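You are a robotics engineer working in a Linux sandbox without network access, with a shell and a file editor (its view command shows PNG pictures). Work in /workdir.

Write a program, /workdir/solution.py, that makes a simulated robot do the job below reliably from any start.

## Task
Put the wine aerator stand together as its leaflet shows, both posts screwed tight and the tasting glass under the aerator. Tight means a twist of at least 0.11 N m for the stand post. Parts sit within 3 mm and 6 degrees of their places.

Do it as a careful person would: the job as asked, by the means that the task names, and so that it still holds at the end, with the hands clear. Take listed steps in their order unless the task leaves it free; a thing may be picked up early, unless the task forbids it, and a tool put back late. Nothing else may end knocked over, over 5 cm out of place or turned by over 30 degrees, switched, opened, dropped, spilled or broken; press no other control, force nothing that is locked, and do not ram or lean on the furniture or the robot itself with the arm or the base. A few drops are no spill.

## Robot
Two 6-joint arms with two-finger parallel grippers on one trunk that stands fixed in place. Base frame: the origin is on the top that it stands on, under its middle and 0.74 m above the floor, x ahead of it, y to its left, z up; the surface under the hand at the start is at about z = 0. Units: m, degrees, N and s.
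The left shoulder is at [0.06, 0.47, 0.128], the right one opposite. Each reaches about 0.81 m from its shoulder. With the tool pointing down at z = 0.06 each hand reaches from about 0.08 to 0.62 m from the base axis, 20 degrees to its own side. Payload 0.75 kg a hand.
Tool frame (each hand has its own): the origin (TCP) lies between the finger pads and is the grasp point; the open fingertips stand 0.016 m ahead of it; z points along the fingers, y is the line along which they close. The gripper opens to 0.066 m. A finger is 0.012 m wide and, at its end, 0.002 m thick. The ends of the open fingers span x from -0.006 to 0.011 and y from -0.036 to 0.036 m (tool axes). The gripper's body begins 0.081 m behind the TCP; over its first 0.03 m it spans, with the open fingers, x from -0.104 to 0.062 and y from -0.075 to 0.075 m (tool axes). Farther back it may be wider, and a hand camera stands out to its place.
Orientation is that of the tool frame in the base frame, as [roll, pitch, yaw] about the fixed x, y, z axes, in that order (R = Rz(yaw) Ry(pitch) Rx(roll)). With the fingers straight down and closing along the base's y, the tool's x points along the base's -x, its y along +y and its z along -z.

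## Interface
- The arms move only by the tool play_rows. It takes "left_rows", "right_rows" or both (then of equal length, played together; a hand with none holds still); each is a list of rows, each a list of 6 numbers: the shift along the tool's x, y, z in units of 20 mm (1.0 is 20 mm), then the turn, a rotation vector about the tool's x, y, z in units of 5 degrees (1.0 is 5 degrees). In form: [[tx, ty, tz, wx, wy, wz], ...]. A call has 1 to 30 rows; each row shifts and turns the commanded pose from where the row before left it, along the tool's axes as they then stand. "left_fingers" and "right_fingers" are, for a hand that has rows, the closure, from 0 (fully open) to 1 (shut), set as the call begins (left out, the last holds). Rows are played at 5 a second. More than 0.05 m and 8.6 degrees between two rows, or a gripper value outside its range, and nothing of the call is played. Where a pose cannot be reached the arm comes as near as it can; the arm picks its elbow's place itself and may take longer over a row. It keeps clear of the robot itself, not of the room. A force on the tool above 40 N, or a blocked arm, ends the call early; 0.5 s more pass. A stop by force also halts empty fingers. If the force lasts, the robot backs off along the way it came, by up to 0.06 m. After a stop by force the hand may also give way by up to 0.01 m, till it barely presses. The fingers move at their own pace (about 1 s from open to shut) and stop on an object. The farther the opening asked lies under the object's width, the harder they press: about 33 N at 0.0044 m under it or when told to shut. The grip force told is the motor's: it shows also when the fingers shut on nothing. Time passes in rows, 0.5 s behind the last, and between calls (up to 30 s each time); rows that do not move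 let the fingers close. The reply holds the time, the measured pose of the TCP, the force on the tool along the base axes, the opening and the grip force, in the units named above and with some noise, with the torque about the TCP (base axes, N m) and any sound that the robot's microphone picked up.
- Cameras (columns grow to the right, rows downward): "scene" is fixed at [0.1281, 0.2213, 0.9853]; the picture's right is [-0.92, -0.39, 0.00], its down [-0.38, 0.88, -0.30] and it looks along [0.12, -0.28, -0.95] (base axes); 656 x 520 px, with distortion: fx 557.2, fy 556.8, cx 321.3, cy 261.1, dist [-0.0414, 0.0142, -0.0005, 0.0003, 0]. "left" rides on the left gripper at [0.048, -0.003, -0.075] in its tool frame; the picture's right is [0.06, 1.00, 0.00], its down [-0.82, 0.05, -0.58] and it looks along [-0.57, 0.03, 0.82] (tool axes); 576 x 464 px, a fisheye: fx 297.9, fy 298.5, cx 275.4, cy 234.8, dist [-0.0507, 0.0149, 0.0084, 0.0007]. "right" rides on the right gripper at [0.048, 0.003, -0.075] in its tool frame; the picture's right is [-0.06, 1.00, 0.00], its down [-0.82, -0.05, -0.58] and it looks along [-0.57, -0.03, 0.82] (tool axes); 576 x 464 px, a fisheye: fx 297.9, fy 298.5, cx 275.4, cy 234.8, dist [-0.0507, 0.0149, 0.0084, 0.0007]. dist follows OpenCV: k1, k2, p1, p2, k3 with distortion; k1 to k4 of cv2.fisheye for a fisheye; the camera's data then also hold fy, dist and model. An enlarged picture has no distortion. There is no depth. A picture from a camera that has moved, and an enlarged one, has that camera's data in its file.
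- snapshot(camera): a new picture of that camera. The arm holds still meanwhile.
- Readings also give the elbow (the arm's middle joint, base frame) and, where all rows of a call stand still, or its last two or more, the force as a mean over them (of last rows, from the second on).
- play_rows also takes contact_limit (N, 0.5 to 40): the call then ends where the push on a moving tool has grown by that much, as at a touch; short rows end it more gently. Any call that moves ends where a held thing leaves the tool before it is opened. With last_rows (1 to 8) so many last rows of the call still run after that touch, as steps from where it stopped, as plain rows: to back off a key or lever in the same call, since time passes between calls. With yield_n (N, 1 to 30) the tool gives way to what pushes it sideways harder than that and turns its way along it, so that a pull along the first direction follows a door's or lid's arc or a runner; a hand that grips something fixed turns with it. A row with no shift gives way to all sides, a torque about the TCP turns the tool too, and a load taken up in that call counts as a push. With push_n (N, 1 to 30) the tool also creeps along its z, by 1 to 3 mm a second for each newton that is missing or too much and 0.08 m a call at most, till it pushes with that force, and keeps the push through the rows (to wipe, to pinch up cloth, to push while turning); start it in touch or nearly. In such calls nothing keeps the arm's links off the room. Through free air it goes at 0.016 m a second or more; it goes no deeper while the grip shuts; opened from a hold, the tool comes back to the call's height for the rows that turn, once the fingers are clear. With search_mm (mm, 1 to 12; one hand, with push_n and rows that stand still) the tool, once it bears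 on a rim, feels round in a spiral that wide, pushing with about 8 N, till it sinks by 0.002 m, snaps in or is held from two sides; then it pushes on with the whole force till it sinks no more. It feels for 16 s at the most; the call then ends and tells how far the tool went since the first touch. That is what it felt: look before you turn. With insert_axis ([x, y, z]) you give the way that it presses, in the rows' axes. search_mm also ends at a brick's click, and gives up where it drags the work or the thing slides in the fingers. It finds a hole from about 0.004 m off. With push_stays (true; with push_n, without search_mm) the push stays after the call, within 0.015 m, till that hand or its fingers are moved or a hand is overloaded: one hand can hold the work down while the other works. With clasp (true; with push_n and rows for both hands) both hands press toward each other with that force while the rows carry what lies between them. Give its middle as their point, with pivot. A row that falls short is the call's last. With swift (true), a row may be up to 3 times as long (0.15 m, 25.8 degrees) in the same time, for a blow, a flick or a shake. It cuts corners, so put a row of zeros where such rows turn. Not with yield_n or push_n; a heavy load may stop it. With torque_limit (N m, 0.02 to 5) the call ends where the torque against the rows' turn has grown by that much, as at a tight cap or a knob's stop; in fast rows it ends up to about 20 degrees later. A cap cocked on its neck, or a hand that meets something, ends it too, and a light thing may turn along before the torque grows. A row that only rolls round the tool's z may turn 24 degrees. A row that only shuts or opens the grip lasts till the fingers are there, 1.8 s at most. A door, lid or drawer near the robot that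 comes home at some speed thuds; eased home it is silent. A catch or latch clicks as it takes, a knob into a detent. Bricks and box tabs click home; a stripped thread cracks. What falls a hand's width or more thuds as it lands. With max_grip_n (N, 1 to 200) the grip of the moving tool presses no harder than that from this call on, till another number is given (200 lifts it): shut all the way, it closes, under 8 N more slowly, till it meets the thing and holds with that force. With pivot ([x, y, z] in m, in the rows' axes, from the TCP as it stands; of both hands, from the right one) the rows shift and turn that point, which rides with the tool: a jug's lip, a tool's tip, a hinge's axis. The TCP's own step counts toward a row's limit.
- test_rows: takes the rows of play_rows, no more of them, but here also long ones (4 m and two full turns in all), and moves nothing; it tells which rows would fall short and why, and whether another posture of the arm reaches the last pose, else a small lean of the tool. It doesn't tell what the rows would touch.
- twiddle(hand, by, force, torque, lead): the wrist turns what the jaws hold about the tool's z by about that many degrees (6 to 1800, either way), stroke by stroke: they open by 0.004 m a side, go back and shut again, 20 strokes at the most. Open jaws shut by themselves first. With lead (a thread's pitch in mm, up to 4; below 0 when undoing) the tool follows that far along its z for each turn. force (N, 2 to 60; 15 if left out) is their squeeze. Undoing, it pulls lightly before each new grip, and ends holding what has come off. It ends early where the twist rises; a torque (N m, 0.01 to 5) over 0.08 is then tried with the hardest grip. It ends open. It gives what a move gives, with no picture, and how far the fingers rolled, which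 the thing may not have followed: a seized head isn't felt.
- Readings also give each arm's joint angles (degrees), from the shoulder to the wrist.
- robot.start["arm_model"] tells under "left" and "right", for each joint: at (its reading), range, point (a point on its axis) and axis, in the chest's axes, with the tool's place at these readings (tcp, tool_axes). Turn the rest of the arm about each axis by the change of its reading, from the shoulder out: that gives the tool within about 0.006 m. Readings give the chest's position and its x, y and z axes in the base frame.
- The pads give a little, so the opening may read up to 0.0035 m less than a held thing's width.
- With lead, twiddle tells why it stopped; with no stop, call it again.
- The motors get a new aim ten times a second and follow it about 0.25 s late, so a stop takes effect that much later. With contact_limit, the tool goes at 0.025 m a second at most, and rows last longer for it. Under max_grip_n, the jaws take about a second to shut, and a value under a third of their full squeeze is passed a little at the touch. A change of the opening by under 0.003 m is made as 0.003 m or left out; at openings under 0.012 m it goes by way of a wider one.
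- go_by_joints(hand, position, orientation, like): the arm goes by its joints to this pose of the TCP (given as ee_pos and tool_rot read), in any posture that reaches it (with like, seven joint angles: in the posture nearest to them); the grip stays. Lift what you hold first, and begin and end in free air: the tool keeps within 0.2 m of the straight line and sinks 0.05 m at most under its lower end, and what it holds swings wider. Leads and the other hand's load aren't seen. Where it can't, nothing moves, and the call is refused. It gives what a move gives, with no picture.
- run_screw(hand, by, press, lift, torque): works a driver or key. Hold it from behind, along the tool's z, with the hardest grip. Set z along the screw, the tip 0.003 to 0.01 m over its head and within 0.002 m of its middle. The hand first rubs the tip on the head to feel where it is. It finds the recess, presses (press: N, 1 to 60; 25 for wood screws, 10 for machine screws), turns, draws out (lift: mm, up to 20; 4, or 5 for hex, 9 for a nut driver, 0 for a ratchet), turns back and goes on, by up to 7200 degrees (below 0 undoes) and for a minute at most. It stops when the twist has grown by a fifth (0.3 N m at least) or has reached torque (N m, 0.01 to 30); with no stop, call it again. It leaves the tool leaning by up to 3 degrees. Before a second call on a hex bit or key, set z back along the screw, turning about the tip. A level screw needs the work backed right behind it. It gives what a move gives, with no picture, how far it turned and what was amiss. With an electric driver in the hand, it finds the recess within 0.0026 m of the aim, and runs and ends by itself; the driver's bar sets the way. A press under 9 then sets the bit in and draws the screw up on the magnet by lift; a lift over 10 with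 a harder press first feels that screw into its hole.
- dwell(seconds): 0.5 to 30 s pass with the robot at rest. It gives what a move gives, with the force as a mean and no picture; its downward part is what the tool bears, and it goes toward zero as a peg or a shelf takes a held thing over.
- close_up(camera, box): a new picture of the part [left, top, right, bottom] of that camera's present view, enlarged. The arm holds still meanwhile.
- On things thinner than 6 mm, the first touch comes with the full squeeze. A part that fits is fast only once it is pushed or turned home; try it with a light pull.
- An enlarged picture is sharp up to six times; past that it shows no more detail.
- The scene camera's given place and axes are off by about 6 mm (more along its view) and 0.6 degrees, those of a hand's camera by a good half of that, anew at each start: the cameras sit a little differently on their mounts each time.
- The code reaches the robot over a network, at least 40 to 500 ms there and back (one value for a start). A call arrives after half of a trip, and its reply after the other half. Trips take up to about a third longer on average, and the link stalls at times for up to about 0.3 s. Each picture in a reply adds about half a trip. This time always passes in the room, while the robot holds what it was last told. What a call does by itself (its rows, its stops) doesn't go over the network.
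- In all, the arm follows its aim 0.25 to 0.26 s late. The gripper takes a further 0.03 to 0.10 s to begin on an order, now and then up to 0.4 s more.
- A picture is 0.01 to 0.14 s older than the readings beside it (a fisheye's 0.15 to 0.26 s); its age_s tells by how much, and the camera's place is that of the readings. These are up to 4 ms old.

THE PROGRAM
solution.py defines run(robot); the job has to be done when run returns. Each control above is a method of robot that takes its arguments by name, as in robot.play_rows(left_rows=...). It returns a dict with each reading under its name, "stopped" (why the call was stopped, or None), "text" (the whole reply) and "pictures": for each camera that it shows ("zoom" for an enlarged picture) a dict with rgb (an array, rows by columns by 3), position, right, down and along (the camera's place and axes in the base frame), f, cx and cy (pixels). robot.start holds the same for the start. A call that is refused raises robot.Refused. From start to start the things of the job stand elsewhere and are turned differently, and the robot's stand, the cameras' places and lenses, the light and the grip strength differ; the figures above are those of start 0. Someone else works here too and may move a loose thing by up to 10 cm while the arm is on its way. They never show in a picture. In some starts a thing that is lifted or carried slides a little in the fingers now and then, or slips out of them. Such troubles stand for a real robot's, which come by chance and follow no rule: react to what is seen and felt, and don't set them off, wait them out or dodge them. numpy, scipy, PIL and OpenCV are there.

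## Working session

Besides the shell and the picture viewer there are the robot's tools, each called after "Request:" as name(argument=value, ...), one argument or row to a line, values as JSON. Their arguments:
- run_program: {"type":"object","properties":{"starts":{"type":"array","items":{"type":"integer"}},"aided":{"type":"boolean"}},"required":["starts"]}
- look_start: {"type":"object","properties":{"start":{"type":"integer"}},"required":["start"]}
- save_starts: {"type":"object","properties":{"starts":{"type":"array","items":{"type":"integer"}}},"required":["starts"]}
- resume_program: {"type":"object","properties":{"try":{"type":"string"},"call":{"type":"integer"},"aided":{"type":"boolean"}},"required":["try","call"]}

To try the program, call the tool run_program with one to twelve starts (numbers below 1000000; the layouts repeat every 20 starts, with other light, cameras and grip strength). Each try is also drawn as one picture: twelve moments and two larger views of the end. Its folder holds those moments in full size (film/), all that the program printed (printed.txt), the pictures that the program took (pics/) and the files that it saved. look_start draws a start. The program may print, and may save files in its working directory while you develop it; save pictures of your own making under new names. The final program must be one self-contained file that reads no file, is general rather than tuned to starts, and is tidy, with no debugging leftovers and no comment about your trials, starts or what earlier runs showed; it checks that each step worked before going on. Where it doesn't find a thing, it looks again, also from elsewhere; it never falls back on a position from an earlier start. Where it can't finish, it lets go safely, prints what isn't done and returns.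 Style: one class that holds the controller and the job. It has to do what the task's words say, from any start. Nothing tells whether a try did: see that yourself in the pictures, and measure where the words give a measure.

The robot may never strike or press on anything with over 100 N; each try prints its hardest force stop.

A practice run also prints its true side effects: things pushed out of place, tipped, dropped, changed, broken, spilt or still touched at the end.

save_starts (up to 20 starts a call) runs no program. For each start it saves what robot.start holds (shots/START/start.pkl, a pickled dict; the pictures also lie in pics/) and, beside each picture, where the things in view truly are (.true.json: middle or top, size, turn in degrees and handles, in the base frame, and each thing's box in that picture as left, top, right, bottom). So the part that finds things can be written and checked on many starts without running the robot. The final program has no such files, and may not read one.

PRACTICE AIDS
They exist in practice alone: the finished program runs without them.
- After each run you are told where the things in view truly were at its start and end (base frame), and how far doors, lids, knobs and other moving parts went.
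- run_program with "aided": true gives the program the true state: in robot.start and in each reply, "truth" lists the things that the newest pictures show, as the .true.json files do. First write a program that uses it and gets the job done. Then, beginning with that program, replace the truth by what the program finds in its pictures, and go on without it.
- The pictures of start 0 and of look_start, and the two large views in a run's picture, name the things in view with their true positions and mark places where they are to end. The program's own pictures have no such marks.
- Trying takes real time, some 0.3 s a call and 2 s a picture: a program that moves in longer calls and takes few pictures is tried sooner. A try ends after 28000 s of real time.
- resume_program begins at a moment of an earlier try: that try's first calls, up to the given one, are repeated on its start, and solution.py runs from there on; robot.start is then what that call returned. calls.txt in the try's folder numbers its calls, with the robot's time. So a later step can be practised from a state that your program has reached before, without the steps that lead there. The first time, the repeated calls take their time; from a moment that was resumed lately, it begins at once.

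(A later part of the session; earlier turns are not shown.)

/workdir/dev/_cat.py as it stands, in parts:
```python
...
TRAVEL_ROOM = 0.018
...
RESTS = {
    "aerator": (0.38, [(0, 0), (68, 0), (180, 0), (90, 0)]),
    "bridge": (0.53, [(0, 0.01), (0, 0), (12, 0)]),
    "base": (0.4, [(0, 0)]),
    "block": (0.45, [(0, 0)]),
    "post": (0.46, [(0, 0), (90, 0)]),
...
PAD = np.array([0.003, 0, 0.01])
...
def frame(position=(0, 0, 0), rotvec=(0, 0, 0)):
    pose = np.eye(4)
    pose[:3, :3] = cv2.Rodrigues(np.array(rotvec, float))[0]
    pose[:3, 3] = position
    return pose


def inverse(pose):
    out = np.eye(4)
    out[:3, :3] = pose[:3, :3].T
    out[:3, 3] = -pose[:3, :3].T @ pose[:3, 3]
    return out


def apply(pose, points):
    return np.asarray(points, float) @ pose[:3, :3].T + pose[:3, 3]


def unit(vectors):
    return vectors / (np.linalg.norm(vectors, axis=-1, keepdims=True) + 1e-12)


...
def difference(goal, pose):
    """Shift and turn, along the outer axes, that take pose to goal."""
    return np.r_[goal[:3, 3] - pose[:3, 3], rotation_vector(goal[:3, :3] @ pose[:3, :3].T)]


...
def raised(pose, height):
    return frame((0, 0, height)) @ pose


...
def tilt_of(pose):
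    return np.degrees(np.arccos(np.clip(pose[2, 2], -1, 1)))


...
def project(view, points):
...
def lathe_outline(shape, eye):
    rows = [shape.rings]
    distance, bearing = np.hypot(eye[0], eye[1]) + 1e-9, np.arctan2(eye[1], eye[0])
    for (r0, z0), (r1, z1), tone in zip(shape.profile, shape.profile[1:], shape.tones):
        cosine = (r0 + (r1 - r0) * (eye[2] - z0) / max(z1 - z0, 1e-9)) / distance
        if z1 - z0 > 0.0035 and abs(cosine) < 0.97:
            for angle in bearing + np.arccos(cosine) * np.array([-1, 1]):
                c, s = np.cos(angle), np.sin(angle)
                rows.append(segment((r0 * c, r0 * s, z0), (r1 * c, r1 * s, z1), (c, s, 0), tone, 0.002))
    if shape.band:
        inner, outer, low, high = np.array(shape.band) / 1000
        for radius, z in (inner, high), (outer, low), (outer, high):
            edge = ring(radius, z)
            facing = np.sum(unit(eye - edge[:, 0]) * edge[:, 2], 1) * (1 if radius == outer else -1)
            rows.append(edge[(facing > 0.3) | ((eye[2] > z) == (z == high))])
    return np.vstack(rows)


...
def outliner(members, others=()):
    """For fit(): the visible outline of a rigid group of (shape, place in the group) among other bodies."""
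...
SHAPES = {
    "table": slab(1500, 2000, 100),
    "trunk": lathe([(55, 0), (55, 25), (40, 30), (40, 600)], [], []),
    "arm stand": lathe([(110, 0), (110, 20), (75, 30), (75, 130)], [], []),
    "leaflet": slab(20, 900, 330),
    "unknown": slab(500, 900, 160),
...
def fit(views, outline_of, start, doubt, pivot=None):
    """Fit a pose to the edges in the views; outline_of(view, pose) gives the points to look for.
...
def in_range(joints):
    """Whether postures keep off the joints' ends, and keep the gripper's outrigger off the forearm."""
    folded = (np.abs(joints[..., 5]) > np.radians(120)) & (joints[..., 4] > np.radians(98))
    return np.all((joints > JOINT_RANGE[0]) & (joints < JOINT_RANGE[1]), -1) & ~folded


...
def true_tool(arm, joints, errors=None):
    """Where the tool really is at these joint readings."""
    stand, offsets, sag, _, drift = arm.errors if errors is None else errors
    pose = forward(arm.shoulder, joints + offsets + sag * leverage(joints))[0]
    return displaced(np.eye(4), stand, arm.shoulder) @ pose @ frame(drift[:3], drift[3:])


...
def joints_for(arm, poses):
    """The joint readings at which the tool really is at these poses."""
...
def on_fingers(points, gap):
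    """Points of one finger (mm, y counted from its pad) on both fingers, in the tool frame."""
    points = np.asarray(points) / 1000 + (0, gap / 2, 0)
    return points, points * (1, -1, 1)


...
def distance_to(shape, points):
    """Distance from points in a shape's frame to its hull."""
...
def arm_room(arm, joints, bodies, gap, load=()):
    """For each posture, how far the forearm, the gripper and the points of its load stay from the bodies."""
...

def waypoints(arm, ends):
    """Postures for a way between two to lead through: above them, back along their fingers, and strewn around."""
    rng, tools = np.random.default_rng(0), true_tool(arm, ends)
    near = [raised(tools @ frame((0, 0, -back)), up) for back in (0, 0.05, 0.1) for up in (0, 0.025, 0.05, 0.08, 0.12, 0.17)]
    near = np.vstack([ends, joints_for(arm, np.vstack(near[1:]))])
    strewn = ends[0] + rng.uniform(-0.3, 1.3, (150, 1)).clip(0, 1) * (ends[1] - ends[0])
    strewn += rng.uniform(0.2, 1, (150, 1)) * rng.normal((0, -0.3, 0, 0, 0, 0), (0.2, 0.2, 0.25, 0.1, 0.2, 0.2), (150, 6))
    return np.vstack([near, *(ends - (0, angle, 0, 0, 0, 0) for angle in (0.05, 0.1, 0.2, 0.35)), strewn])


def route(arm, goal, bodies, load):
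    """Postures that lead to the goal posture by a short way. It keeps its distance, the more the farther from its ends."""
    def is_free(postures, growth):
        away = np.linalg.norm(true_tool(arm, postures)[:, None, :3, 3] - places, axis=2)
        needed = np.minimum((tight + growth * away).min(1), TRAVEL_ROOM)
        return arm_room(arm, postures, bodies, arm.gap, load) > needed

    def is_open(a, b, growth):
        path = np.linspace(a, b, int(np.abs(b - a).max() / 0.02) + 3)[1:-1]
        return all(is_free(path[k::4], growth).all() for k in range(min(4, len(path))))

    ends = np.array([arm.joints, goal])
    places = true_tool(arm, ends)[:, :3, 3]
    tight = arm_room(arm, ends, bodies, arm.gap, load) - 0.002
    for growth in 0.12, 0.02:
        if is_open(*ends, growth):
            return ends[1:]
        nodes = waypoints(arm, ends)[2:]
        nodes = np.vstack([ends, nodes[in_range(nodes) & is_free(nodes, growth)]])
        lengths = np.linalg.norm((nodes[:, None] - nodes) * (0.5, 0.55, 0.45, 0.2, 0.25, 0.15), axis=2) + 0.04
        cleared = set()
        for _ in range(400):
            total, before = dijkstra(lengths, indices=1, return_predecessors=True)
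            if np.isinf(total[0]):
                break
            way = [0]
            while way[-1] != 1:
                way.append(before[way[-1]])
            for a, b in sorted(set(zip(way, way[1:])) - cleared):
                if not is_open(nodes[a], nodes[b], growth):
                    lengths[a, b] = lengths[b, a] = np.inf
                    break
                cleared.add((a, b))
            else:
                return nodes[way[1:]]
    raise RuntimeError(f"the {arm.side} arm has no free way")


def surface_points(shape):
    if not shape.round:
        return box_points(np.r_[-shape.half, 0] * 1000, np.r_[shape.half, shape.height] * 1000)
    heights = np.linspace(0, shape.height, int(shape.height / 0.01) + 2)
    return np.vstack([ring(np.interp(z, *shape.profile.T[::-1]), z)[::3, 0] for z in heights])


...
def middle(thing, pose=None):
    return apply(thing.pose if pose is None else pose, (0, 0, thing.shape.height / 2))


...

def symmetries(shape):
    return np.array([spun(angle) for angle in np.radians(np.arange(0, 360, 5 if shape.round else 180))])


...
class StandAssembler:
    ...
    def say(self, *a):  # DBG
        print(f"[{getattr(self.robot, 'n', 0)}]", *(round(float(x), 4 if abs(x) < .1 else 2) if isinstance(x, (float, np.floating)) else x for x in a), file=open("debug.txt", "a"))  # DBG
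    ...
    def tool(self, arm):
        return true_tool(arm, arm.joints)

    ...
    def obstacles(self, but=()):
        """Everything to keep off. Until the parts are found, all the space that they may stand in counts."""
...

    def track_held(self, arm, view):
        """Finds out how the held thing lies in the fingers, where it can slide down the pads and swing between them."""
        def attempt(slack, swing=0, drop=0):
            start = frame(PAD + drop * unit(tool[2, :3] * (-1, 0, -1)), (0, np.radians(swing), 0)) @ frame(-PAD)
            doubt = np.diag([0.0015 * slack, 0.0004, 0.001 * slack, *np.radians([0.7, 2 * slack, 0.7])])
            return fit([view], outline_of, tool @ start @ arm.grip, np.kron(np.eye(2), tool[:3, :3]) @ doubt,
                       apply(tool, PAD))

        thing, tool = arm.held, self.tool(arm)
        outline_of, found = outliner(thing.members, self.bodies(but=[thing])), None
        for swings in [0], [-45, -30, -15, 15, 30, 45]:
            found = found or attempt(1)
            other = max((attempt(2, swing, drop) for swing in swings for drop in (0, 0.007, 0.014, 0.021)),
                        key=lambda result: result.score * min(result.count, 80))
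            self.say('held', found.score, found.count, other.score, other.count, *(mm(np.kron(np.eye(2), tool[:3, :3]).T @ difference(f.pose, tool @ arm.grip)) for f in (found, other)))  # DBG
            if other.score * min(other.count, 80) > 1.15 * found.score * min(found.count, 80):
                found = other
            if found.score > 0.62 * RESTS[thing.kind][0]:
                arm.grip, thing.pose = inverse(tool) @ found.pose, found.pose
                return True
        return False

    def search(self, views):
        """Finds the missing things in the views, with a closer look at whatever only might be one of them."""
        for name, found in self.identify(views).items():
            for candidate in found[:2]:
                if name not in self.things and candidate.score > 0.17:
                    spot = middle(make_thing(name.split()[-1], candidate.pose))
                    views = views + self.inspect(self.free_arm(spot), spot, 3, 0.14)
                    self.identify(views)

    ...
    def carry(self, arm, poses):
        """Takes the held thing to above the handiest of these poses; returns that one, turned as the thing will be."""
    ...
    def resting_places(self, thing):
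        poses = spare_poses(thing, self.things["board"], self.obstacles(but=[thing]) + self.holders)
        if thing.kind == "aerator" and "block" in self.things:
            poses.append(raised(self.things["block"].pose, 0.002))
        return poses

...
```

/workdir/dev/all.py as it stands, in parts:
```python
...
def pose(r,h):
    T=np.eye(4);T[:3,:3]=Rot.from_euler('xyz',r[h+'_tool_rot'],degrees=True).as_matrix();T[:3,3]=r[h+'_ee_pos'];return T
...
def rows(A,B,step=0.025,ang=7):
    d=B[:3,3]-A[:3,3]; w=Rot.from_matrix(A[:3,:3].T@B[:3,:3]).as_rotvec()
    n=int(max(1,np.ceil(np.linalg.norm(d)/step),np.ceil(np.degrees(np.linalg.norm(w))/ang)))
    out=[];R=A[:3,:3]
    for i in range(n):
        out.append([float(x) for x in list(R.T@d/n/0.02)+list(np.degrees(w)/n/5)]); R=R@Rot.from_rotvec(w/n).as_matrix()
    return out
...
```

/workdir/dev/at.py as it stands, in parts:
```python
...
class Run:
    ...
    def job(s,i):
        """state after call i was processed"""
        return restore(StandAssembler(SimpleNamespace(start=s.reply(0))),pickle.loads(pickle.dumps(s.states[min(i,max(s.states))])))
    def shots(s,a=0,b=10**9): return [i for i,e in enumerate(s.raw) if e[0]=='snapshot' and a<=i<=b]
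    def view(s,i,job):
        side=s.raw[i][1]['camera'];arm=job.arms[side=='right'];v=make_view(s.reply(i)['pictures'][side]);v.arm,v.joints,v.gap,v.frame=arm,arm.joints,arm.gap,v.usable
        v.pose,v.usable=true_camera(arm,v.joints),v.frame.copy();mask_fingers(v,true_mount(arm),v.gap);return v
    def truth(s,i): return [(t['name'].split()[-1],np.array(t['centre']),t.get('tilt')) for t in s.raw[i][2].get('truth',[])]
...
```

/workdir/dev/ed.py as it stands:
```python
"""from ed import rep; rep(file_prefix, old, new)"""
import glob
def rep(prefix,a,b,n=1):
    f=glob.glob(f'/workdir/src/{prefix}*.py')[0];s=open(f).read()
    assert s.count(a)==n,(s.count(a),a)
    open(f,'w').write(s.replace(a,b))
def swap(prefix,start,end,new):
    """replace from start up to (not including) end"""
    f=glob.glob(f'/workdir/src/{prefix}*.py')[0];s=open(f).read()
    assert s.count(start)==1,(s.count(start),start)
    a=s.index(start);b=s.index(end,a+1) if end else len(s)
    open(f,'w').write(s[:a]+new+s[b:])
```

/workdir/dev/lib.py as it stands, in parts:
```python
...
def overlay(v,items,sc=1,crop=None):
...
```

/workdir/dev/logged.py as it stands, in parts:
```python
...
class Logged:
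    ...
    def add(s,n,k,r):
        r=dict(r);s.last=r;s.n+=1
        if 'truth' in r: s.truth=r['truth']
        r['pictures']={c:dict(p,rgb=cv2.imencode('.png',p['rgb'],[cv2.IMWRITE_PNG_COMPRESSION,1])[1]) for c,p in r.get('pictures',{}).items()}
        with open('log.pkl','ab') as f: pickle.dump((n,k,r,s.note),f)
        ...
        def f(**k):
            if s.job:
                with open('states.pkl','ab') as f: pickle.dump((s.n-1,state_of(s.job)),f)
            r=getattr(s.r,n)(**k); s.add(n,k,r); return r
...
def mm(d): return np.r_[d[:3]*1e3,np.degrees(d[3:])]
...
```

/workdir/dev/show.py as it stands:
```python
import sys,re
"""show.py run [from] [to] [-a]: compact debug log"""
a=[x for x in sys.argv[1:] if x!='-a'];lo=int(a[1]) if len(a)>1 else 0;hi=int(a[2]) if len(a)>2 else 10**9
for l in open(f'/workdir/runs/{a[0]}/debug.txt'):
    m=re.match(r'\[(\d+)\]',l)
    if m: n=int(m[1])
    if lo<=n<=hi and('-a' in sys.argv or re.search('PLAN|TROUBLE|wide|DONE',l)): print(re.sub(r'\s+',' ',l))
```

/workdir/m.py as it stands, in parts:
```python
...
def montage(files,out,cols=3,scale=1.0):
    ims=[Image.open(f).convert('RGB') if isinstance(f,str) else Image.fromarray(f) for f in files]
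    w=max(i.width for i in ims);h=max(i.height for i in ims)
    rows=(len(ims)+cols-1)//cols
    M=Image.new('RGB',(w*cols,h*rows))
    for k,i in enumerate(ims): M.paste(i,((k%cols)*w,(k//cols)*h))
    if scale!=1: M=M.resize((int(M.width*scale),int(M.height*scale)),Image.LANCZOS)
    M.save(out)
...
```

```bash
cd /workdir/dev && cat events.py && python3 events.py 023_start36 023_start21 023_start29 023_start39 023_start24 023_start33 | cut -c1-220
```

```text
"""events.py runs...: slides (truth vs tool), drops, moved things, from aided logs"""
from at import *
np.set_printoptions(precision=0)
KEY={'dish':'dish','glass':'glass','bridge':'bridge','aerator':'aerator','strainer':'strainer','post':'post','base':'base'}
for run in sys.argv[1:]:
    R=Run(run);last={};out=[];prev=None;touched=set()
    for i,e in enumerate(R.raw):
        st=R.states.get(i) or R.states[max(R.states)]
        held=[(a['side'],a['held']) for a in st['arms'] if a['held']]
        for _,n in held: touched.add(n.split()[-1])
        if e[2].get('stopped'): out.append(f"[{i}] STOP {held} {e[2]['stopped'][11:60]} z={e[2][[k for k in e[1] if k.endswith('rows')][0][:-5]+'_ee_pos'][2]:.3f}")
        if e[2].get('sound') or 'microphone' in e[2].get('text','') : out.append(f"[{i}] SOUND {e[2].get('sound')}")
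        if e[0]!='snapshot' and i: continue
        for k,c,t in R.truth(i):
            if k in KEY and k!='post':
                if k in last and k not in touched and np.linalg.norm(c-last[k][1])>.012: out.append(f'[{last[k][0]}-{i}] MOVED {k} {(c-last[k][1])*1e3}')
                last[k]=i,c
                if not any(n.endswith(k) for _,n in held): touched.discard(k)
        if held and i:
            job=R.job(i);a=job.arms[held[0][0]=='right'];m=middle(a.held,job.tool(a)@a.grip)
            cs=[c for k,c,t in R.truth(i) if k==a.held.kind]
            if cs:
                d=min((c-m for c in cs),key=np.linalg.norm)*1e3
                if prev is None or prev[0]!=held or np.linalg.norm(d-prev[1])>4:
                    if abs(d[2])>4: out.append(f'[{i}] OFF {held} {d}')
                prev=held,d
        else: prev=None
    print(run,*out[:14],sep='\n   ')
023_start36
   [317-325] MOVED dish [-16.  70.   0.]
   [420] OFF [('right', 'glass')] [13.  4. 19.]
   [424] OFF [('right', 'glass')] [ 5.  8. 18.]
   [641] STOP [('right', 'glass')] row 8 (right hand): the held thing left the tool; z=0.070
   [970] STOP [('right', 'bridge')] row 10 (right hand): the held thing left the tool z=0.147
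023_start21
   [501] STOP [('right', 'aerator')] row 13 (right hand): the held thing left the tool z=0.293
023_start29
   [512-525] MOVED strainer [ -4. -55.   0.]
   [571] STOP [('right', 'strainer')] row 6 (right hand): the held thing left the tool; z=0.103
023_start39
023_start24
023_start33
   [352-358] MOVED glass [35. 43.  0.]
```

```bash
cd /workdir/dev && python3 show.py 023_start36 400 503 -a | cut -c1-190 | grep -v "SEAT first\|SEAT second" | head -50; OMP_NUM_THREADS=1 python3 at.py 023_start36 408 420 424 447 | tail -1
```

```text
[402] stand 0.42 334 [ 0.02 0.02 0. 0. 0. -0.03] 
[402] track dish 0.63 164 [-0. 0.01 -0.09 -0.19 0.18 -0. ] 
[402] SEAT dish [-0.69 0.13 0.16] 0.38 4.89 
[402] SEAT glass [-186.44 30.7 -5.29] 78.86 -98.72 
[402] PLAN glass R 100.0 5.65 (array([ 0.25, -0.29, 0.03]), np.float64(78.0)) 
[410] track glass 0.35 174 [ 1.68 -1.58 0.07 -0.1 0. -0.4 ] 
[417] at grasp [-0.55 0.67 0.32 0.49 -0.3 -0.15] 
[418] gap 0.0545 
[421] held 0.27 116 0.35 202 [ 1.26 -0.06 2.62 -0.02 3.53 0.15] [-0.06 -0.73 22.59 -0.15 4.9 1.05] 
[425] held 0.32 202 0.32 202 [ 0.14 0.21 -0.09 0.2 -0.03 -0.62] [ 0.15 0.23 -0.22 0.19 -0.03 -0.63] 
[429] lower 4.5 [-0.01 0.97 5.23] 
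[430] lower 2.0 [0.11 0.97 3.05] 
[431] lower -0.5 [ 0.25 1.09 -0.05] 
[432] lower -3.0 [ 0.7 0.95 -2.64] 
[437] track glass 0.36 203 [-4.2 6.15 -1.14 -1.37 -1.07 -1.06] 
[437] SEAT glass [ 6.17 -309.62 1.14] 76.26 -10.17 
[437] SEAT glass [ 6.17 -309.62 1.14] 76.26 -10.17 
[437] PLAN glass R 30.0 3.46 (array([0.17, 0.12, 0.01]), np.float64(0.0)) 
[442] track glass 0.42 195 [-0.42 2.36 0.35 0.24 0.08 -0.2 ] 
[444] at grasp [ 0.44 0. -0.22 -0.27 0.19 -0.41] 
[445] gap 0.0541 
[448] held 0.42 169 0.44 168 [ 1.15 0.55 -2.05 -0.14 0.92 0.1 ] [ 1.97 0.02 -2.8 0.07 1.12 -0.04] 
[448] TROUBLE the right arm has no free way 
[449] SEAT glass [ 7.35 -307.28 38.33] 77.57 -6.52 
[453] held 0.42 168 0.42 168 [ 0.51 -0.3 -0.47 0.08 0.1 -0.08] [ 0.37 -0.29 -0.34 0.12 0.07 -0.01] 
[453] TROUBLE the right arm has no free way 
[454] SEAT glass [ 6.79 -307.54 77.01] 77.4 -6.38 
[458] held 0.44 168 0.44 168 [ 0.18 -0.21 -0.16 0.12 0.03 -0.09] [ 0.2 -0.21 -0.18 0.12 0.04 -0.09] 
[458] TROUBLE the right arm has no free way 
[459] SEAT glass [ 8.61 -307.3 115.71] 77.09 -6.5 
[460] lower 107.4 [ 0.89 -0.45 109.12] 
[461] lower 104.4 [ 0.74 -0.36 105.73] 
[462] lower 101.5 [ 0.68 -0.51 102.05] 
[463] lower 98.5 [ 0.84 -0.57 99.06] 
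[464] lower 95.5 [ 0.9 -0.47 96.07] 
[465] lower 92.5 [ 0.87 -0.42 93.37] 
[466] lower 89.5 [ 0.78 -0.2 90.28] 
[467] lower 86.5 [ 0.58 -0.57 87.39] 
[468] lower 83.6 [ 0.9 0.05 84.49] 
[469] lower 80.6 [ 0.84 -0.17 81.7 ] 
[470] lower 77.6 [ 0.93 -0.11 78.3 ] 
[471] lower 74.6 [ 0.71 -0.24 75.3 ] 
[472] lower 71.6 [ 0.69 -0.09 72.4 ] 
[473] lower 68.6 [ 0.63 -0.02 69.81] 
[474] lower 65.6 [ 0.55 -0.1 66.51] 
[475] lower 62.7 [ 0.32 -0.14 63.91] 
[476] lower 59.7 [ 1.66 -0.08 61.31] 
[477] lower 56.7 [ 0.77 0.21 57.6 ] 
[478] lower 53.7 [ 1.35 -0.1 54.7 ] 
[479] lower 50.7 [ 1.36 -0.3 51.51] 
447 [('post', array([0.27, 0.06, 0.1 ]), 0), ('post', array([ 0.27, -0.06,  0.1 ]), 0), ('base', array([0.27, 0.  , 0.02]), 0)]
```

View /workdir/v/a.png

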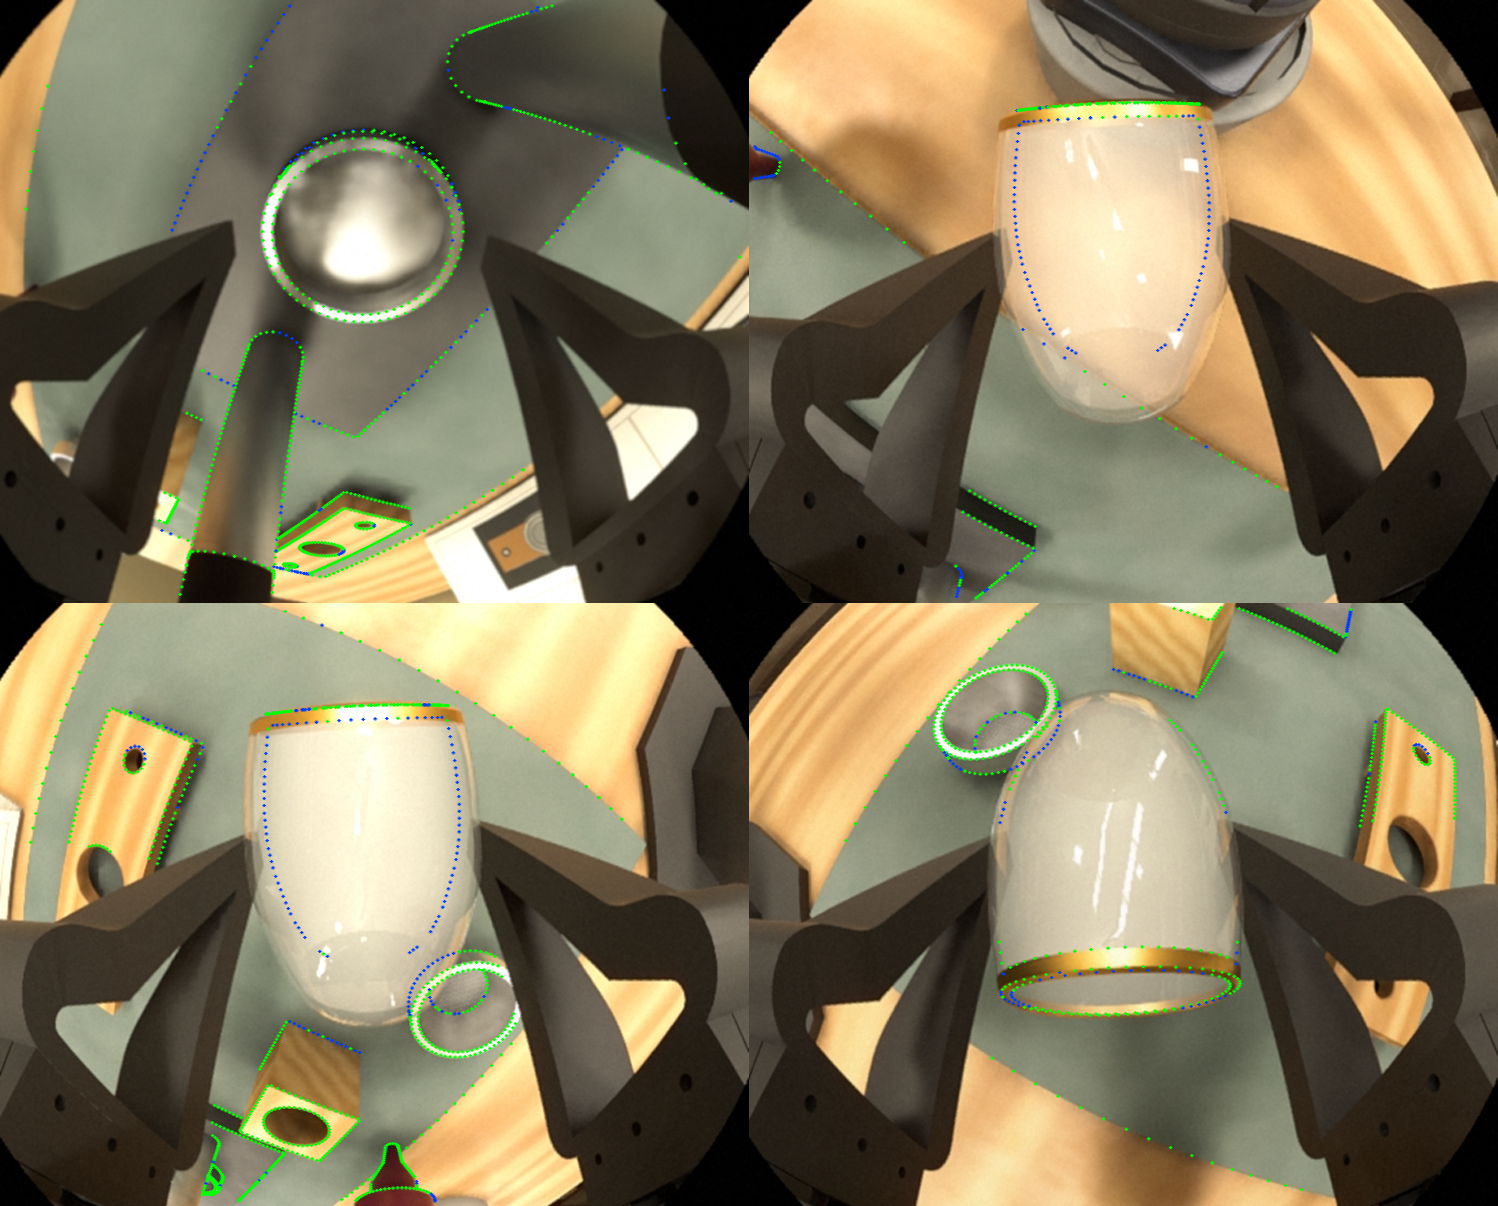

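```bash
cd /workdir/dev && cat > t24.py <<'EOF'
from at import *
import at
R=Run('023_start36');job=R.job(448);job.say=print;arm=job.arms[1];thing=arm.held
print('joints',np.degrees(arm.joints),'tool',job.tool(arm))
for n,t in job.things.items(): print(n,t.pose[:3,3],tilt_of(t.pose))
bodies=job.obstacles(but=[thing])
def travel(a,goal):
    print('goal',np.degrees(goal),true_tool(a,goal))
    load=[apply(arm.grip, surface_points(arm.held.shape))]
    path=np.linspace(arm.joints,goal,15)
    print(arm_room(arm,path,bodies,arm.gap,load)*1e3)
    for sh,p in bodies:
        r=arm_room(arm,path,[(sh,p)],arm.gap,load)*1e3
        if r.min()<30: print(next(k for k in SHAPES if SHAPES[k] is sh),r.round())
    ends=np.array([arm.joints,goal]);nodes=waypoints(arm,ends);ok=in_range(nodes);print(len(nodes),ok.sum(),(ok&(arm_room(arm,nodes,bodies,arm.gap,load)>.018)).sum())
    t=time.time()
    try: print(np.degrees(route(arm,goal,bodies,load)))
    except RuntimeError as e: print(e)
    print(time.time()-t)
job.travel=travel;job.take_over=lambda a:None
job.carry(arm,job.resting_places(thing))
EOF
OMP_NUM_THREADS=1 python3 t24.py
```

```text
joints [  6.8    2.3  133.45  42.32  70.51  42.51] tool [[-0.34  0.87 -0.35  0.27]
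 [ 0.6   0.49  0.64 -0.32]
 [ 0.73  0.01 -0.69  0.07]
 [ 0.    0.    0.    1.  ]]
board [ 0.29 -0.    0.  ] 0.0
aerator [ 0.13 -0.12  0.01] 8.537736462515939e-07
bridge [ 0.37 -0.23  0.02] 0.0
base [ 0.27 -0.    0.01] 0.0
block [ 0.23 -0.17  0.01] 0.0
first post [ 0.26 -0.06  0.03] 0.0
second post [0.27 0.06 0.03] 0.0
strainer [ 0.18 -0.26  0.01] 0.0
glass [ 0.25 -0.28  0.06] 77.57042946548506
dish [ 0.26 -0.    0.02] 0.37576543326469547
goal [80.34 33.78 72.71 -1.78 40.46  0.17] [[-0.15 -0.98  0.09  0.17]
 [-0.84  0.18  0.51  0.12]
 [-0.51  0.   -0.86  0.09]
 [ 0.    0.    0.    1.  ]]
[32.81 25.16 17.78 11.28  6.1   1.48 -1.66 -3.5  -7.38 -7.6  -7.52 -7.72 -2.32  0.   20.22]
table [43. 35. 28. 21. 16. 11.  8.  6.  6.  8. 12. 17. 24. 33. 44.]
board [33. 25. 18. 11.  6.  1. -2. -4. -4. -2.  2.  7. 14. 23. 34.]
bridge [51. 43. 31. 21. 13.  7.  5.  7. 21. 53. 80. 80. 80. 80. 80.]
base [80. 80. 80. 80. 80. 80. 56. 23. -7. -8. -8. -8. -2.  7. 41.]
stud [45. 45. 45. 45. 45. 45. 45. 45. 28.  3. 11. 45. 45. 45. 45.]
stud [45. 45. 45. 45. 45. 45. 45. 45. 45. 45. 45. 22.  6. 40. 45.]
block [80. 62. 49. 37. 27. 23. 27. 30. 42. 62. 76. 80. 80. 80. 80.]
post [45. 45. 45. 45. 45. 45. 45. 43.  9.  0. -0.  0. 23. 45. 45.]
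post [45. 45. 45. 45. 45. 45. 45. 45. 45. 45. 35. 11. -0.  0. 20.]
dish [45. 45. 45. 45. 45. 45. 45. 45. 45. 19.  0. -0.  6. 45. 45.]
194 193 135
the right arm has no free way
8.224731206893921
```

```bash
cd /workdir/dev && python3 show.py 023_start39 310 365 -a | cut -c1-170 | grep -v "SEAT first\|SEAT second\|lower\|line" | head -30; echo; python3 show.py 023_start24 380 440 -a | cut -c1-170 | grep -v "SEAT first\|SEAT second\|lower\|line" | head -30; echo;  python3 show.py 023_start21 490 570 -a | cut -c1-170 | grep -v "SEAT first\|SEAT second\|lower\|line" | head -40
```

```text
[311] stand 0.3 183 [ 0.07 -0.09 0. 0. 0. -0.26] 
[311] track post 0.55 221 [ 0.28 -0.08 -0.49 -0.02 -0. -0.26] 
[313] SEAT dish [-76.53 158.03 -10.34] 0.0 0.0232 
[313] PLAN dish L 0.0 2.35 True 
[318] track dish 0.55 164 [0.1 0.91 0.03 0. 0. 0. ] 
[326] at grasp [ 0.37 -0.51 -1.04 -0.1 0.16 0.12] 
[327] gap 0.056 
[330] held 0.48 137 0.48 138 [-0.25 0.1 0.22 0.16 -0.7 -0. ] [-0.37 0.1 0.35 0.18 -1. -0. ] 
[330] TROUBLE the dish cannot be set down the way it is held 
[331] SEAT dish [-76.18 160.32 21.55] 0.23 -0.0525 
[335] held 0.5 137 0.5 137 [ 0.18 -0.04 -0.13 0.18 0.47 0. ] [ 0.19 -0.04 -0.16 0.17 0.53 0. ] 
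[338] held 0.46 137 0.46 137 [-0.14 -0.02 0.08 -0.12 -0.51 -0. ] [-0.22 -0.02 0.17 -0.11 -0.71 -0. ] 
[350] track dish 0.54 163 [-0.36 0.22 0.58 0.16 0.09 -0. ] 
[353] SEAT dish [-98.44 122.8 -9.85] 0.0 19.93 
[353] PLAN dish L 0.0 2.34 True 
[358] track dish 0.52 164 [ 0.03 -0.09 -0.08 0. 0. 0. ] 
[361] at grasp [ 0.76 0.1 -0.31 -0.26 -0.1 -0.43] 
[362] gap 0.056 
[365] held 0.48 139 0.48 140 [-0.32 0.05 0.31 -0.08 -0.74 -0. ] [-0.47 0.06 0.5 -0.08 -1.13 -0. ] 

[383] stand 0.47 332 [-0.02 -0. 0. -0. 0. 0.02] 
[383] track dish 0.68 164 [-0.05 0.02 -0.12 -0.13 0.04 0. ] 
[383] SEAT dish [ 0.55 -0.04 0.21] 0.13 -10.03 
[383] SEAT glass [-86.12 135.76 -14.26] 0.0 -1.07 
[383] PLAN glass L 50.0 3.31 True 
[391] track glass 0.36 203 [-3.62 -1.03 -0.3 0. 0. 0. ] 
[396] at grasp [ 0.33 -0.55 -0.42 0.08 0.1 0.03] 
[397] gap 0.0552 
[400] held 0.33 151 0.38 152 [-0.1 0.66 -2.77 -0.06 1.1 0.07] [ 1.35 0.05 -3.97 -0.01 0.85 0.01] 
[400] TROUBLE the glass cannot be set down the way it is held 
[401] SEAT glass [-87.37 133.35 20.39] 1.03 -1.04 
[405] held 0.35 153 0.38 151 [ 1.05 -0.38 -0.89 0.03 -0.27 -0.08] [ 1.81 -0.7 -1.49 0.1 -0.43 -0.19] 
[410] held 0.4 152 0.4 172 [ 0.6 -0.22 -0.49 -0.02 0. -0.03] [32.08 0.55 7.74 -0.29 9.45 0.49] 
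[422] track glass 0.21 203 [ 0.51 -1.15 -1.64 0.31 0.33 -0. ] 
[424] SEAT glass [113.04 -59.13 -8.97] 0.0 68.66 
[424] PLAN glass R 0.0 1.71 True 
[428] track glass 0.25 146 [-3.19 -1.69 -0.06 0. 0. 0. ] 
[434] at grasp [ 0.47 -0.01 -1.13 0.03 0.29 -0.02] 
[435] gap 0.0543 
[438] held 0.31 125 0.54 116 [ 3.02 -0.1 1.75 0.13 4.56 -0.01] [-4.36 0.12 5.33 -0.12 0.3 -0. ] 

[491] track aerator 0.66 194 [ 0.05 0.15 -0.34 0. 0. 0. ] 
[497] at grasp [-0.4 0.06 -0.85 0.06 0.33 -0.29] 
[498] gap 0.0529 
[501] held 0.66 170 0.66 170 [-1.51 -0.2 0.35 0.1 -0.26 -0.04] [-1.53 -0.2 0.37 0.1 -0.26 -0.04] 
[502] TROUBLE the right arm was stopped: stopped in row 13 (right hand): the held thing left the tool; the commanded pose is now the measured one 
[544] stand 0.55 7713 [ 0.28 0.04 0. -0. 0. 0.09] 
[544] track block 0.77 809 [ 0.01 0.2 -0.25 -0. 0. -0. ] 
[544] track bridge 0.62 1055 [ 0.12 0.59 0.36 -0. -0. 0.14] 
[544] SEAT bridge [0.59 0.29 0.13] 0.39 0.26 
[544] track strainer 0.69 1175 [ 0.12 0.09 -0.08 0. 0. 0. ] 
[544] SEAT aerator [ -46.97 -115.55 -107.53] 67.67 -178.75 
[544] PLAN aerator R 20.0 4.13 True 
[550] track aerator 0.62 189 [ 0.35 -0.42 0.13 0.03 -0.07 0.06] 
[550] TROUBLE the aerator cannot be taken that way 
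[555] SEAT aerator [ -46.63 -116.02 -107.4 ] 67.74 -178.77 
[555] PLAN aerator R 30.0 4.3 True 
[561] track aerator 0.6 214 [ 0.06 -0.03 0.08 -0.06 0.05 -0.14] 
[564] at grasp [0.43 0.04 0.29 0.11 0.14 0.28] 
[565] gap 0.0525 
[568] held 0.62 188 0.62 189 [ 0.89 0.68 0.03 -0.57 1.2 0.35] [ 0.86 0.67 0.07 -0.57 1.2 0.35] 
```

```bash
cd /workdir/dev && cat > t25.py <<'EOF'
"""t25.py thing run:call ... : overlays cropped on a thing, with the error against truth"""
from at import *
name=sys.argv[1];ims=[];Rs={}
for a in sys.argv[2:]:
    run,n=a.split(':');R=Rs.setdefault(run,None) or Run(run);Rs[run]=R
    i=R.shots(0,int(n))[-1];job=R.job(i);v=R.view(i,job);job.bodies();t=job.things[name]
    px=project(v,apply(t.pose,surface_points(t.shape)));c=(px.min(0)+px.max(0))/2;w=max((px.max(0)-px.min(0)).max()*.65,40)
    sc=200/w;im=overlay(v,[(outliner(t.members,job.bodies(but=[t])),t.pose)],sc)
    im=np.pad(im,((400,400),(400,400),(0,0)));x,y=np.int32(c*sc)+400;ims.append(im[y-200:y+200,x-200:x+200].copy())
    tr=R.truth(i);tb=[c for k,c,_ in tr if k=='base'];tg=[c for k,c,_ in tr if k==t.kind]
    if tb and tg: print(a,(middle(t)-middle(job.things['base'])-(0,0,.006)-(tg[0]-tb[0]))*1e3)
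montage(ims,'/workdir/v/a.png',3,1)
EOF
OMP_NUM_THREADS=1 python3 t25.py glass 023_start24:391 023_start24:400 023_start24:410 023_start24:422 023_start24:428 023_start24:438
```

```text
023_start24:391 [-4.27 -0.9  -0.06]
023_start24:400 [-2.08 -1.01  1.6 ]
023_start24:410 [ 0.67 -0.5   1.06]
023_start24:422 [ 1.13 -1.    5.53]
023_start24:428 [-2.06 -2.69  5.47]
023_start24:438 [ 0.58  0.31 -0.45]
```

View /workdir/v/a.png

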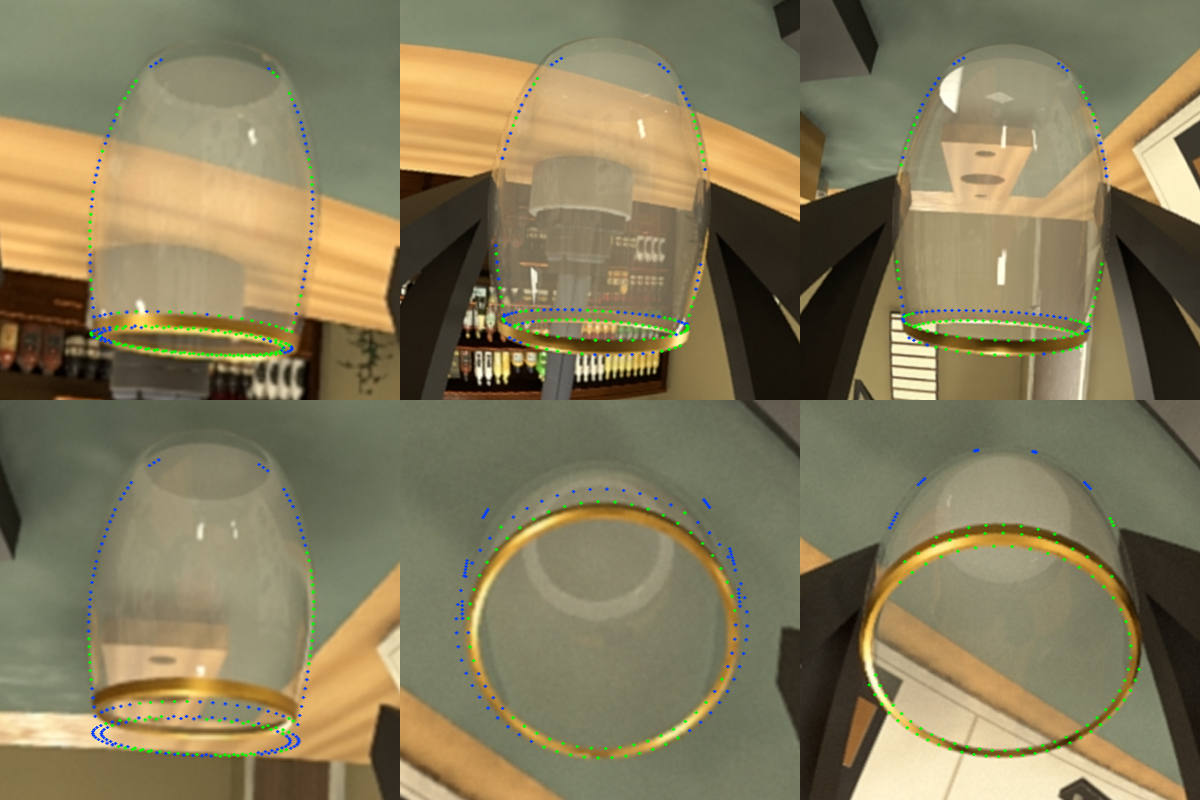

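```bash
cd /workdir/dev && python3 - <<'EOF'
from ed import *
# a. grazing rim
rep('20','''            rows.append(edge[(facing > 0.3) | ((eye[2] > z) == (z == high))])
''','''            rows.append(edge[(facing > 0.3) | ((eye[2] - z) * (1 if z == high else -1) > 0.08 * distance)])
''')
# b. plausibility
rep('55','''def symmetries(shape):''','''def touches_pads(shape, grip, gap):
    """Whether a shape that lies so in the tool frame reaches both fingers' pads."""
    pads = on_fingers([(3, 0, z) for z in range(-8, 17, 4)], gap)
    return all(distance_to(shape, apply(inverse(grip), pad)).min() < 0.002 for pad in pads)


def symmetries(shape):''')
swap('60','    def track_held(self, arm, view):','    def search(self','''    def track_held(self, arm, view):
        """Finds out how the held thing lies in the fingers, where it can slide down the pads and swing between them."""
        def fit_from(slack, swing=0, drop=0):
            start = frame(PAD + drop * unit(tool[2, :3] * (-1, 0, -1)), (0, np.radians(swing), 0)) @ frame(-PAD)
            doubt = np.diag([0.0015 * slack, 0.0004, 0.001 * slack, *np.radians([0.7, 2 * slack, 0.7])])
            result = fit([view], outline_of, tool @ start @ arm.grip, np.kron(np.eye(2), tool[:3, :3]) @ doubt,
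                         apply(tool, PAD))
            result.score *= touches_pads(thing.shape, inverse(tool) @ result.pose, arm.gap)
            return result

        def support(result):
            return result.score * min(result.count, 80)

        thing, tool = arm.held, self.tool(arm)
        outline_of = outliner(thing.members, self.bodies(but=[thing]))
        found = fit_from(1)
        for swings in [0], [-45, -30, -15, 15, 30, 45]:
            other = max((fit_from(2, swing, drop) for swing in swings for drop in (0, 0.007, 0.014, 0.021)), key=support)
            self.say('held', found.score, found.count, other.score, other.count, *(mm(np.kron(np.eye(2), tool[:3, :3]).T @ difference(f.pose, tool @ arm.grip)) for f in (found, other)))  # DBG
            if support(other) > 1.15 * support(found):
                found = other
            if found.score > 0.62 * RESTS[thing.kind][0]:
                arm.grip, thing.pose = inverse(tool) @ found.pose, found.pose
                return True
        return False

''')
# c. route
swap('40','def route(arm, goal, bodies, load):','def surface_points','''def route(arm, goal, bodies, load):
    """Postures that lead to the goal posture by a short way. It keeps its distance, the more the farther from its ends."""
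    def is_free(postures, growth):
        away = np.linalg.norm(true_tool(arm, postures)[:, None, :3, 3] - places, axis=2)
        needed = np.minimum((tight + growth * away).min(1), TRAVEL_ROOM)
        return arm_room(arm, postures, bodies, arm.gap, load) > needed

    def is_open(a, b, growth):
        path = np.linspace(a, b, int(np.abs(b - a).max() / 0.02) + 3)[1:-1]
        return all(is_free(path[k::4], growth).all() for k in range(min(4, len(path))))

    ends = np.array([arm.joints, goal])
    places = true_tool(arm, ends)[:, :3, 3]
    tight = arm_room(arm, ends, bodies, arm.gap, load) - 0.002
    for growth, count in (0.12, 150), (0.02, 400):
        if is_open(*ends, growth):
            return ends[1:]
        nodes = waypoints(arm, ends, count)
        nodes = np.vstack([ends, nodes[in_range(nodes) & is_free(nodes, growth)]])
        lengths = np.linalg.norm((nodes[:, None] - nodes) * (0.5, 0.55, 0.45, 0.2, 0.25, 0.15), axis=2) + 0.04
        cleared = set()
        for _ in range(3 * count):
            total, before = dijkstra(lengths, indices=1, return_predecessors=True)
            if np.isinf(total[0]):
                break
            way = [0]
            while way[-1] != 1:
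                way.append(before[way[-1]])
            for a, b in sorted(set(zip(way, way[1:])) - cleared, key=min):
                if not is_open(nodes[a], nodes[b], growth):
                    lengths[a, b] = lengths[b, a] = np.inf
                    lengths[[a, b]] += 0.03
                    break
                cleared.add((a, b))
            else:
                return nodes[way[1:]]
    raise RuntimeError(f"the {arm.side} arm has no free way")


''')
swap('40','def waypoints(arm, ends):','def route(','''def waypoints(arm, ends, count):
    """Postures for a way between two to lead through: above them, back along their fingers, and strewn around."""
    rng, tools = np.random.default_rng(count), true_tool(arm, ends)
    near = [raised(tools @ frame((0, 0, -back)), up)
            for back in (0, 0.05, 0.1) for up in (0, 0.025, 0.05, 0.08, 0.12, 0.17) if back or up]
    strewn = ends[0] + rng.uniform(-0.3, 1.3, (count, 1)).clip(0, 1) * (ends[1] - ends[0])
    strewn += rng.uniform(0.2, 1, (count, 1)) * rng.normal((0, -0.3, 0, 0, 0, 0), (0.2, 0.2, 0.25, 0.1, 0.2, 0.2), (count, 6))
    lifted = [ends - (0, angle, 0, 0, 0, 0) for angle in (0.05, 0.1, 0.2, 0.35, 0.55)]
    return np.vstack([joints_for(arm, np.vstack(near)), *lifted, strewn])


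''')
EOF
OMP_NUM_THREADS=1 python3 t24.py | tail -7; cat t18.py
```

```text
base [80. 80. 80. 80. 80. 80. 56. 23. -7. -8. -8. -8. -2.  7. 41.]
stud [45. 45. 45. 45. 45. 45. 45. 45. 28.  3. 11. 45. 45. 45. 45.]
stud [45. 45. 45. 45. 45. 45. 45. 45. 45. 45. 45. 22.  6. 40. 45.]
block [80. 62. 49. 37. 27. 23. 27. 30. 42. 62. 76. 80. 80. 80. 80.]
post [45. 45. 45. 45. 45. 45. 45. 43.  9.  0. -0.  0. 23. 45. 45.]
post [45. 45. 45. 45. 45. 45. 45. 45. 45. 45. 35. 11. -0.  0. 20.]
dish [45. 45. 45. 45. 45. 45. 45. 45. 45. 19.  0. -0.  6. 45. 45.]
"""re-run track_stand / track_held on logged looks with the present code"""
from at import *
for run in sys.argv[1:]:
    R=Run(run);S={};H={};odd=[]
    for i in R.shots(40,720):
        st=R.states.get(i)
        if not st or 'base' not in st['things'] or i-1 not in R.states: continue
        job=R.job(i-1);job.surveys=1;v=R.view(i,job);arm=v.arm;log=[];job.say=lambda *a:log.append(a);job.locate(v)
        name=job.due()
        if not name: continue
        tr=R.truth(i)
        if np.linalg.norm(job.tool(arm)[:2,3]-job.things['base'].pose[:2,3])<.09:
            b0=job.things['base'].pose;ok=job.track_stand([v]);d=mm(difference(job.things['base'].pose,b0))
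            S.setdefault(name+('+' if arm.held else ''),[]).append((log[0][1],log[0][2],np.hypot(*d[:2])))
            if not ok or len(log)>1 or np.hypot(*d[:2])>2.5: odd.append(f'{i} stand {ok} {[(round(l[1],2),l[2]) for l in log]} {d[[0,1,5]]}')
        if arm.held:
            log.clear();g=arm.grip;ok=job.track_held(arm,v);l=log[0];m=middle(arm.held)
            cs=[c for k,c,t in tr if k==arm.held.kind];e=(min((c-m for c in cs),key=np.linalg.norm)*1e3).round() if cs else None
            H.setdefault(arm.held.kind,[]).append((l[1],l[3]*l[4]**.5/(l[1]*l[2]**.5+1e-9),l[2]))
            if not ok or len(log)>1 or H[arm.held.kind][-1][1]>1.15: odd.append(f'{i} held {arm.held.kind} {ok} {l[1]:.2f}/{l[2]} {l[3]:.2f}/{l[4]} {l[6][[0,2,4]]} true {e}')
    print(run,'stand',' '.join(f'{k[:3]}{k[-1]}:{np.min(x,0)[0]:.2f}/{np.min(x,0)[1]:.0f}/{np.max(x,0)[2]:.1f}' for k,x in S.items()))
    print('   held',' '.join(f'{k[:3]}:{np.min(x,0)[0]:.2f}/{np.min(x,0)[2]:.0f}/{np.max(x,0)[1]:.2f}' for k,x in H.items()))
    print('  ',*odd[:8],sep='\n     ')Traceback (most recent call last):
  File "/workdir/dev/t24.py", line 21, in <module>
    job.carry(arm,job.resting_places(thing))
    ~~~~~~~~~^^^^^^^^^^^^^^^^^^^^^^^^^^^^^^^
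  File "/workdir/dev/_cat.py", line 1454, in carry
    self.travel(arm, joints_for(arm, raised(pose @ inverse(arm.grip), clearing(thing, pose, bodies))))
    ~~~~~~~~~~~^^^^^^^^^^^^^^^^^^^^^^^^^^^^^^^^^^^^^^^^^^^^^^^^^^^^^^^^^^^^^^^^^^^^^^^^^^^^^^^^^^^^^^^
  File "/workdir/dev/t24.py", line 15, in travel
    ends=np.array([arm.joints,goal]);nodes=waypoints(arm,ends);ok=in_range(nodes);print(len(nodes),ok.sum(),(ok&(arm_room(arm,nodes,bodies,arm.gap,load)>.018)).sum())
                                           ~~~~~~~~~^^^^^^^^^^
TypeError: waypoints() missing 1 required positional argument: 'count'
```

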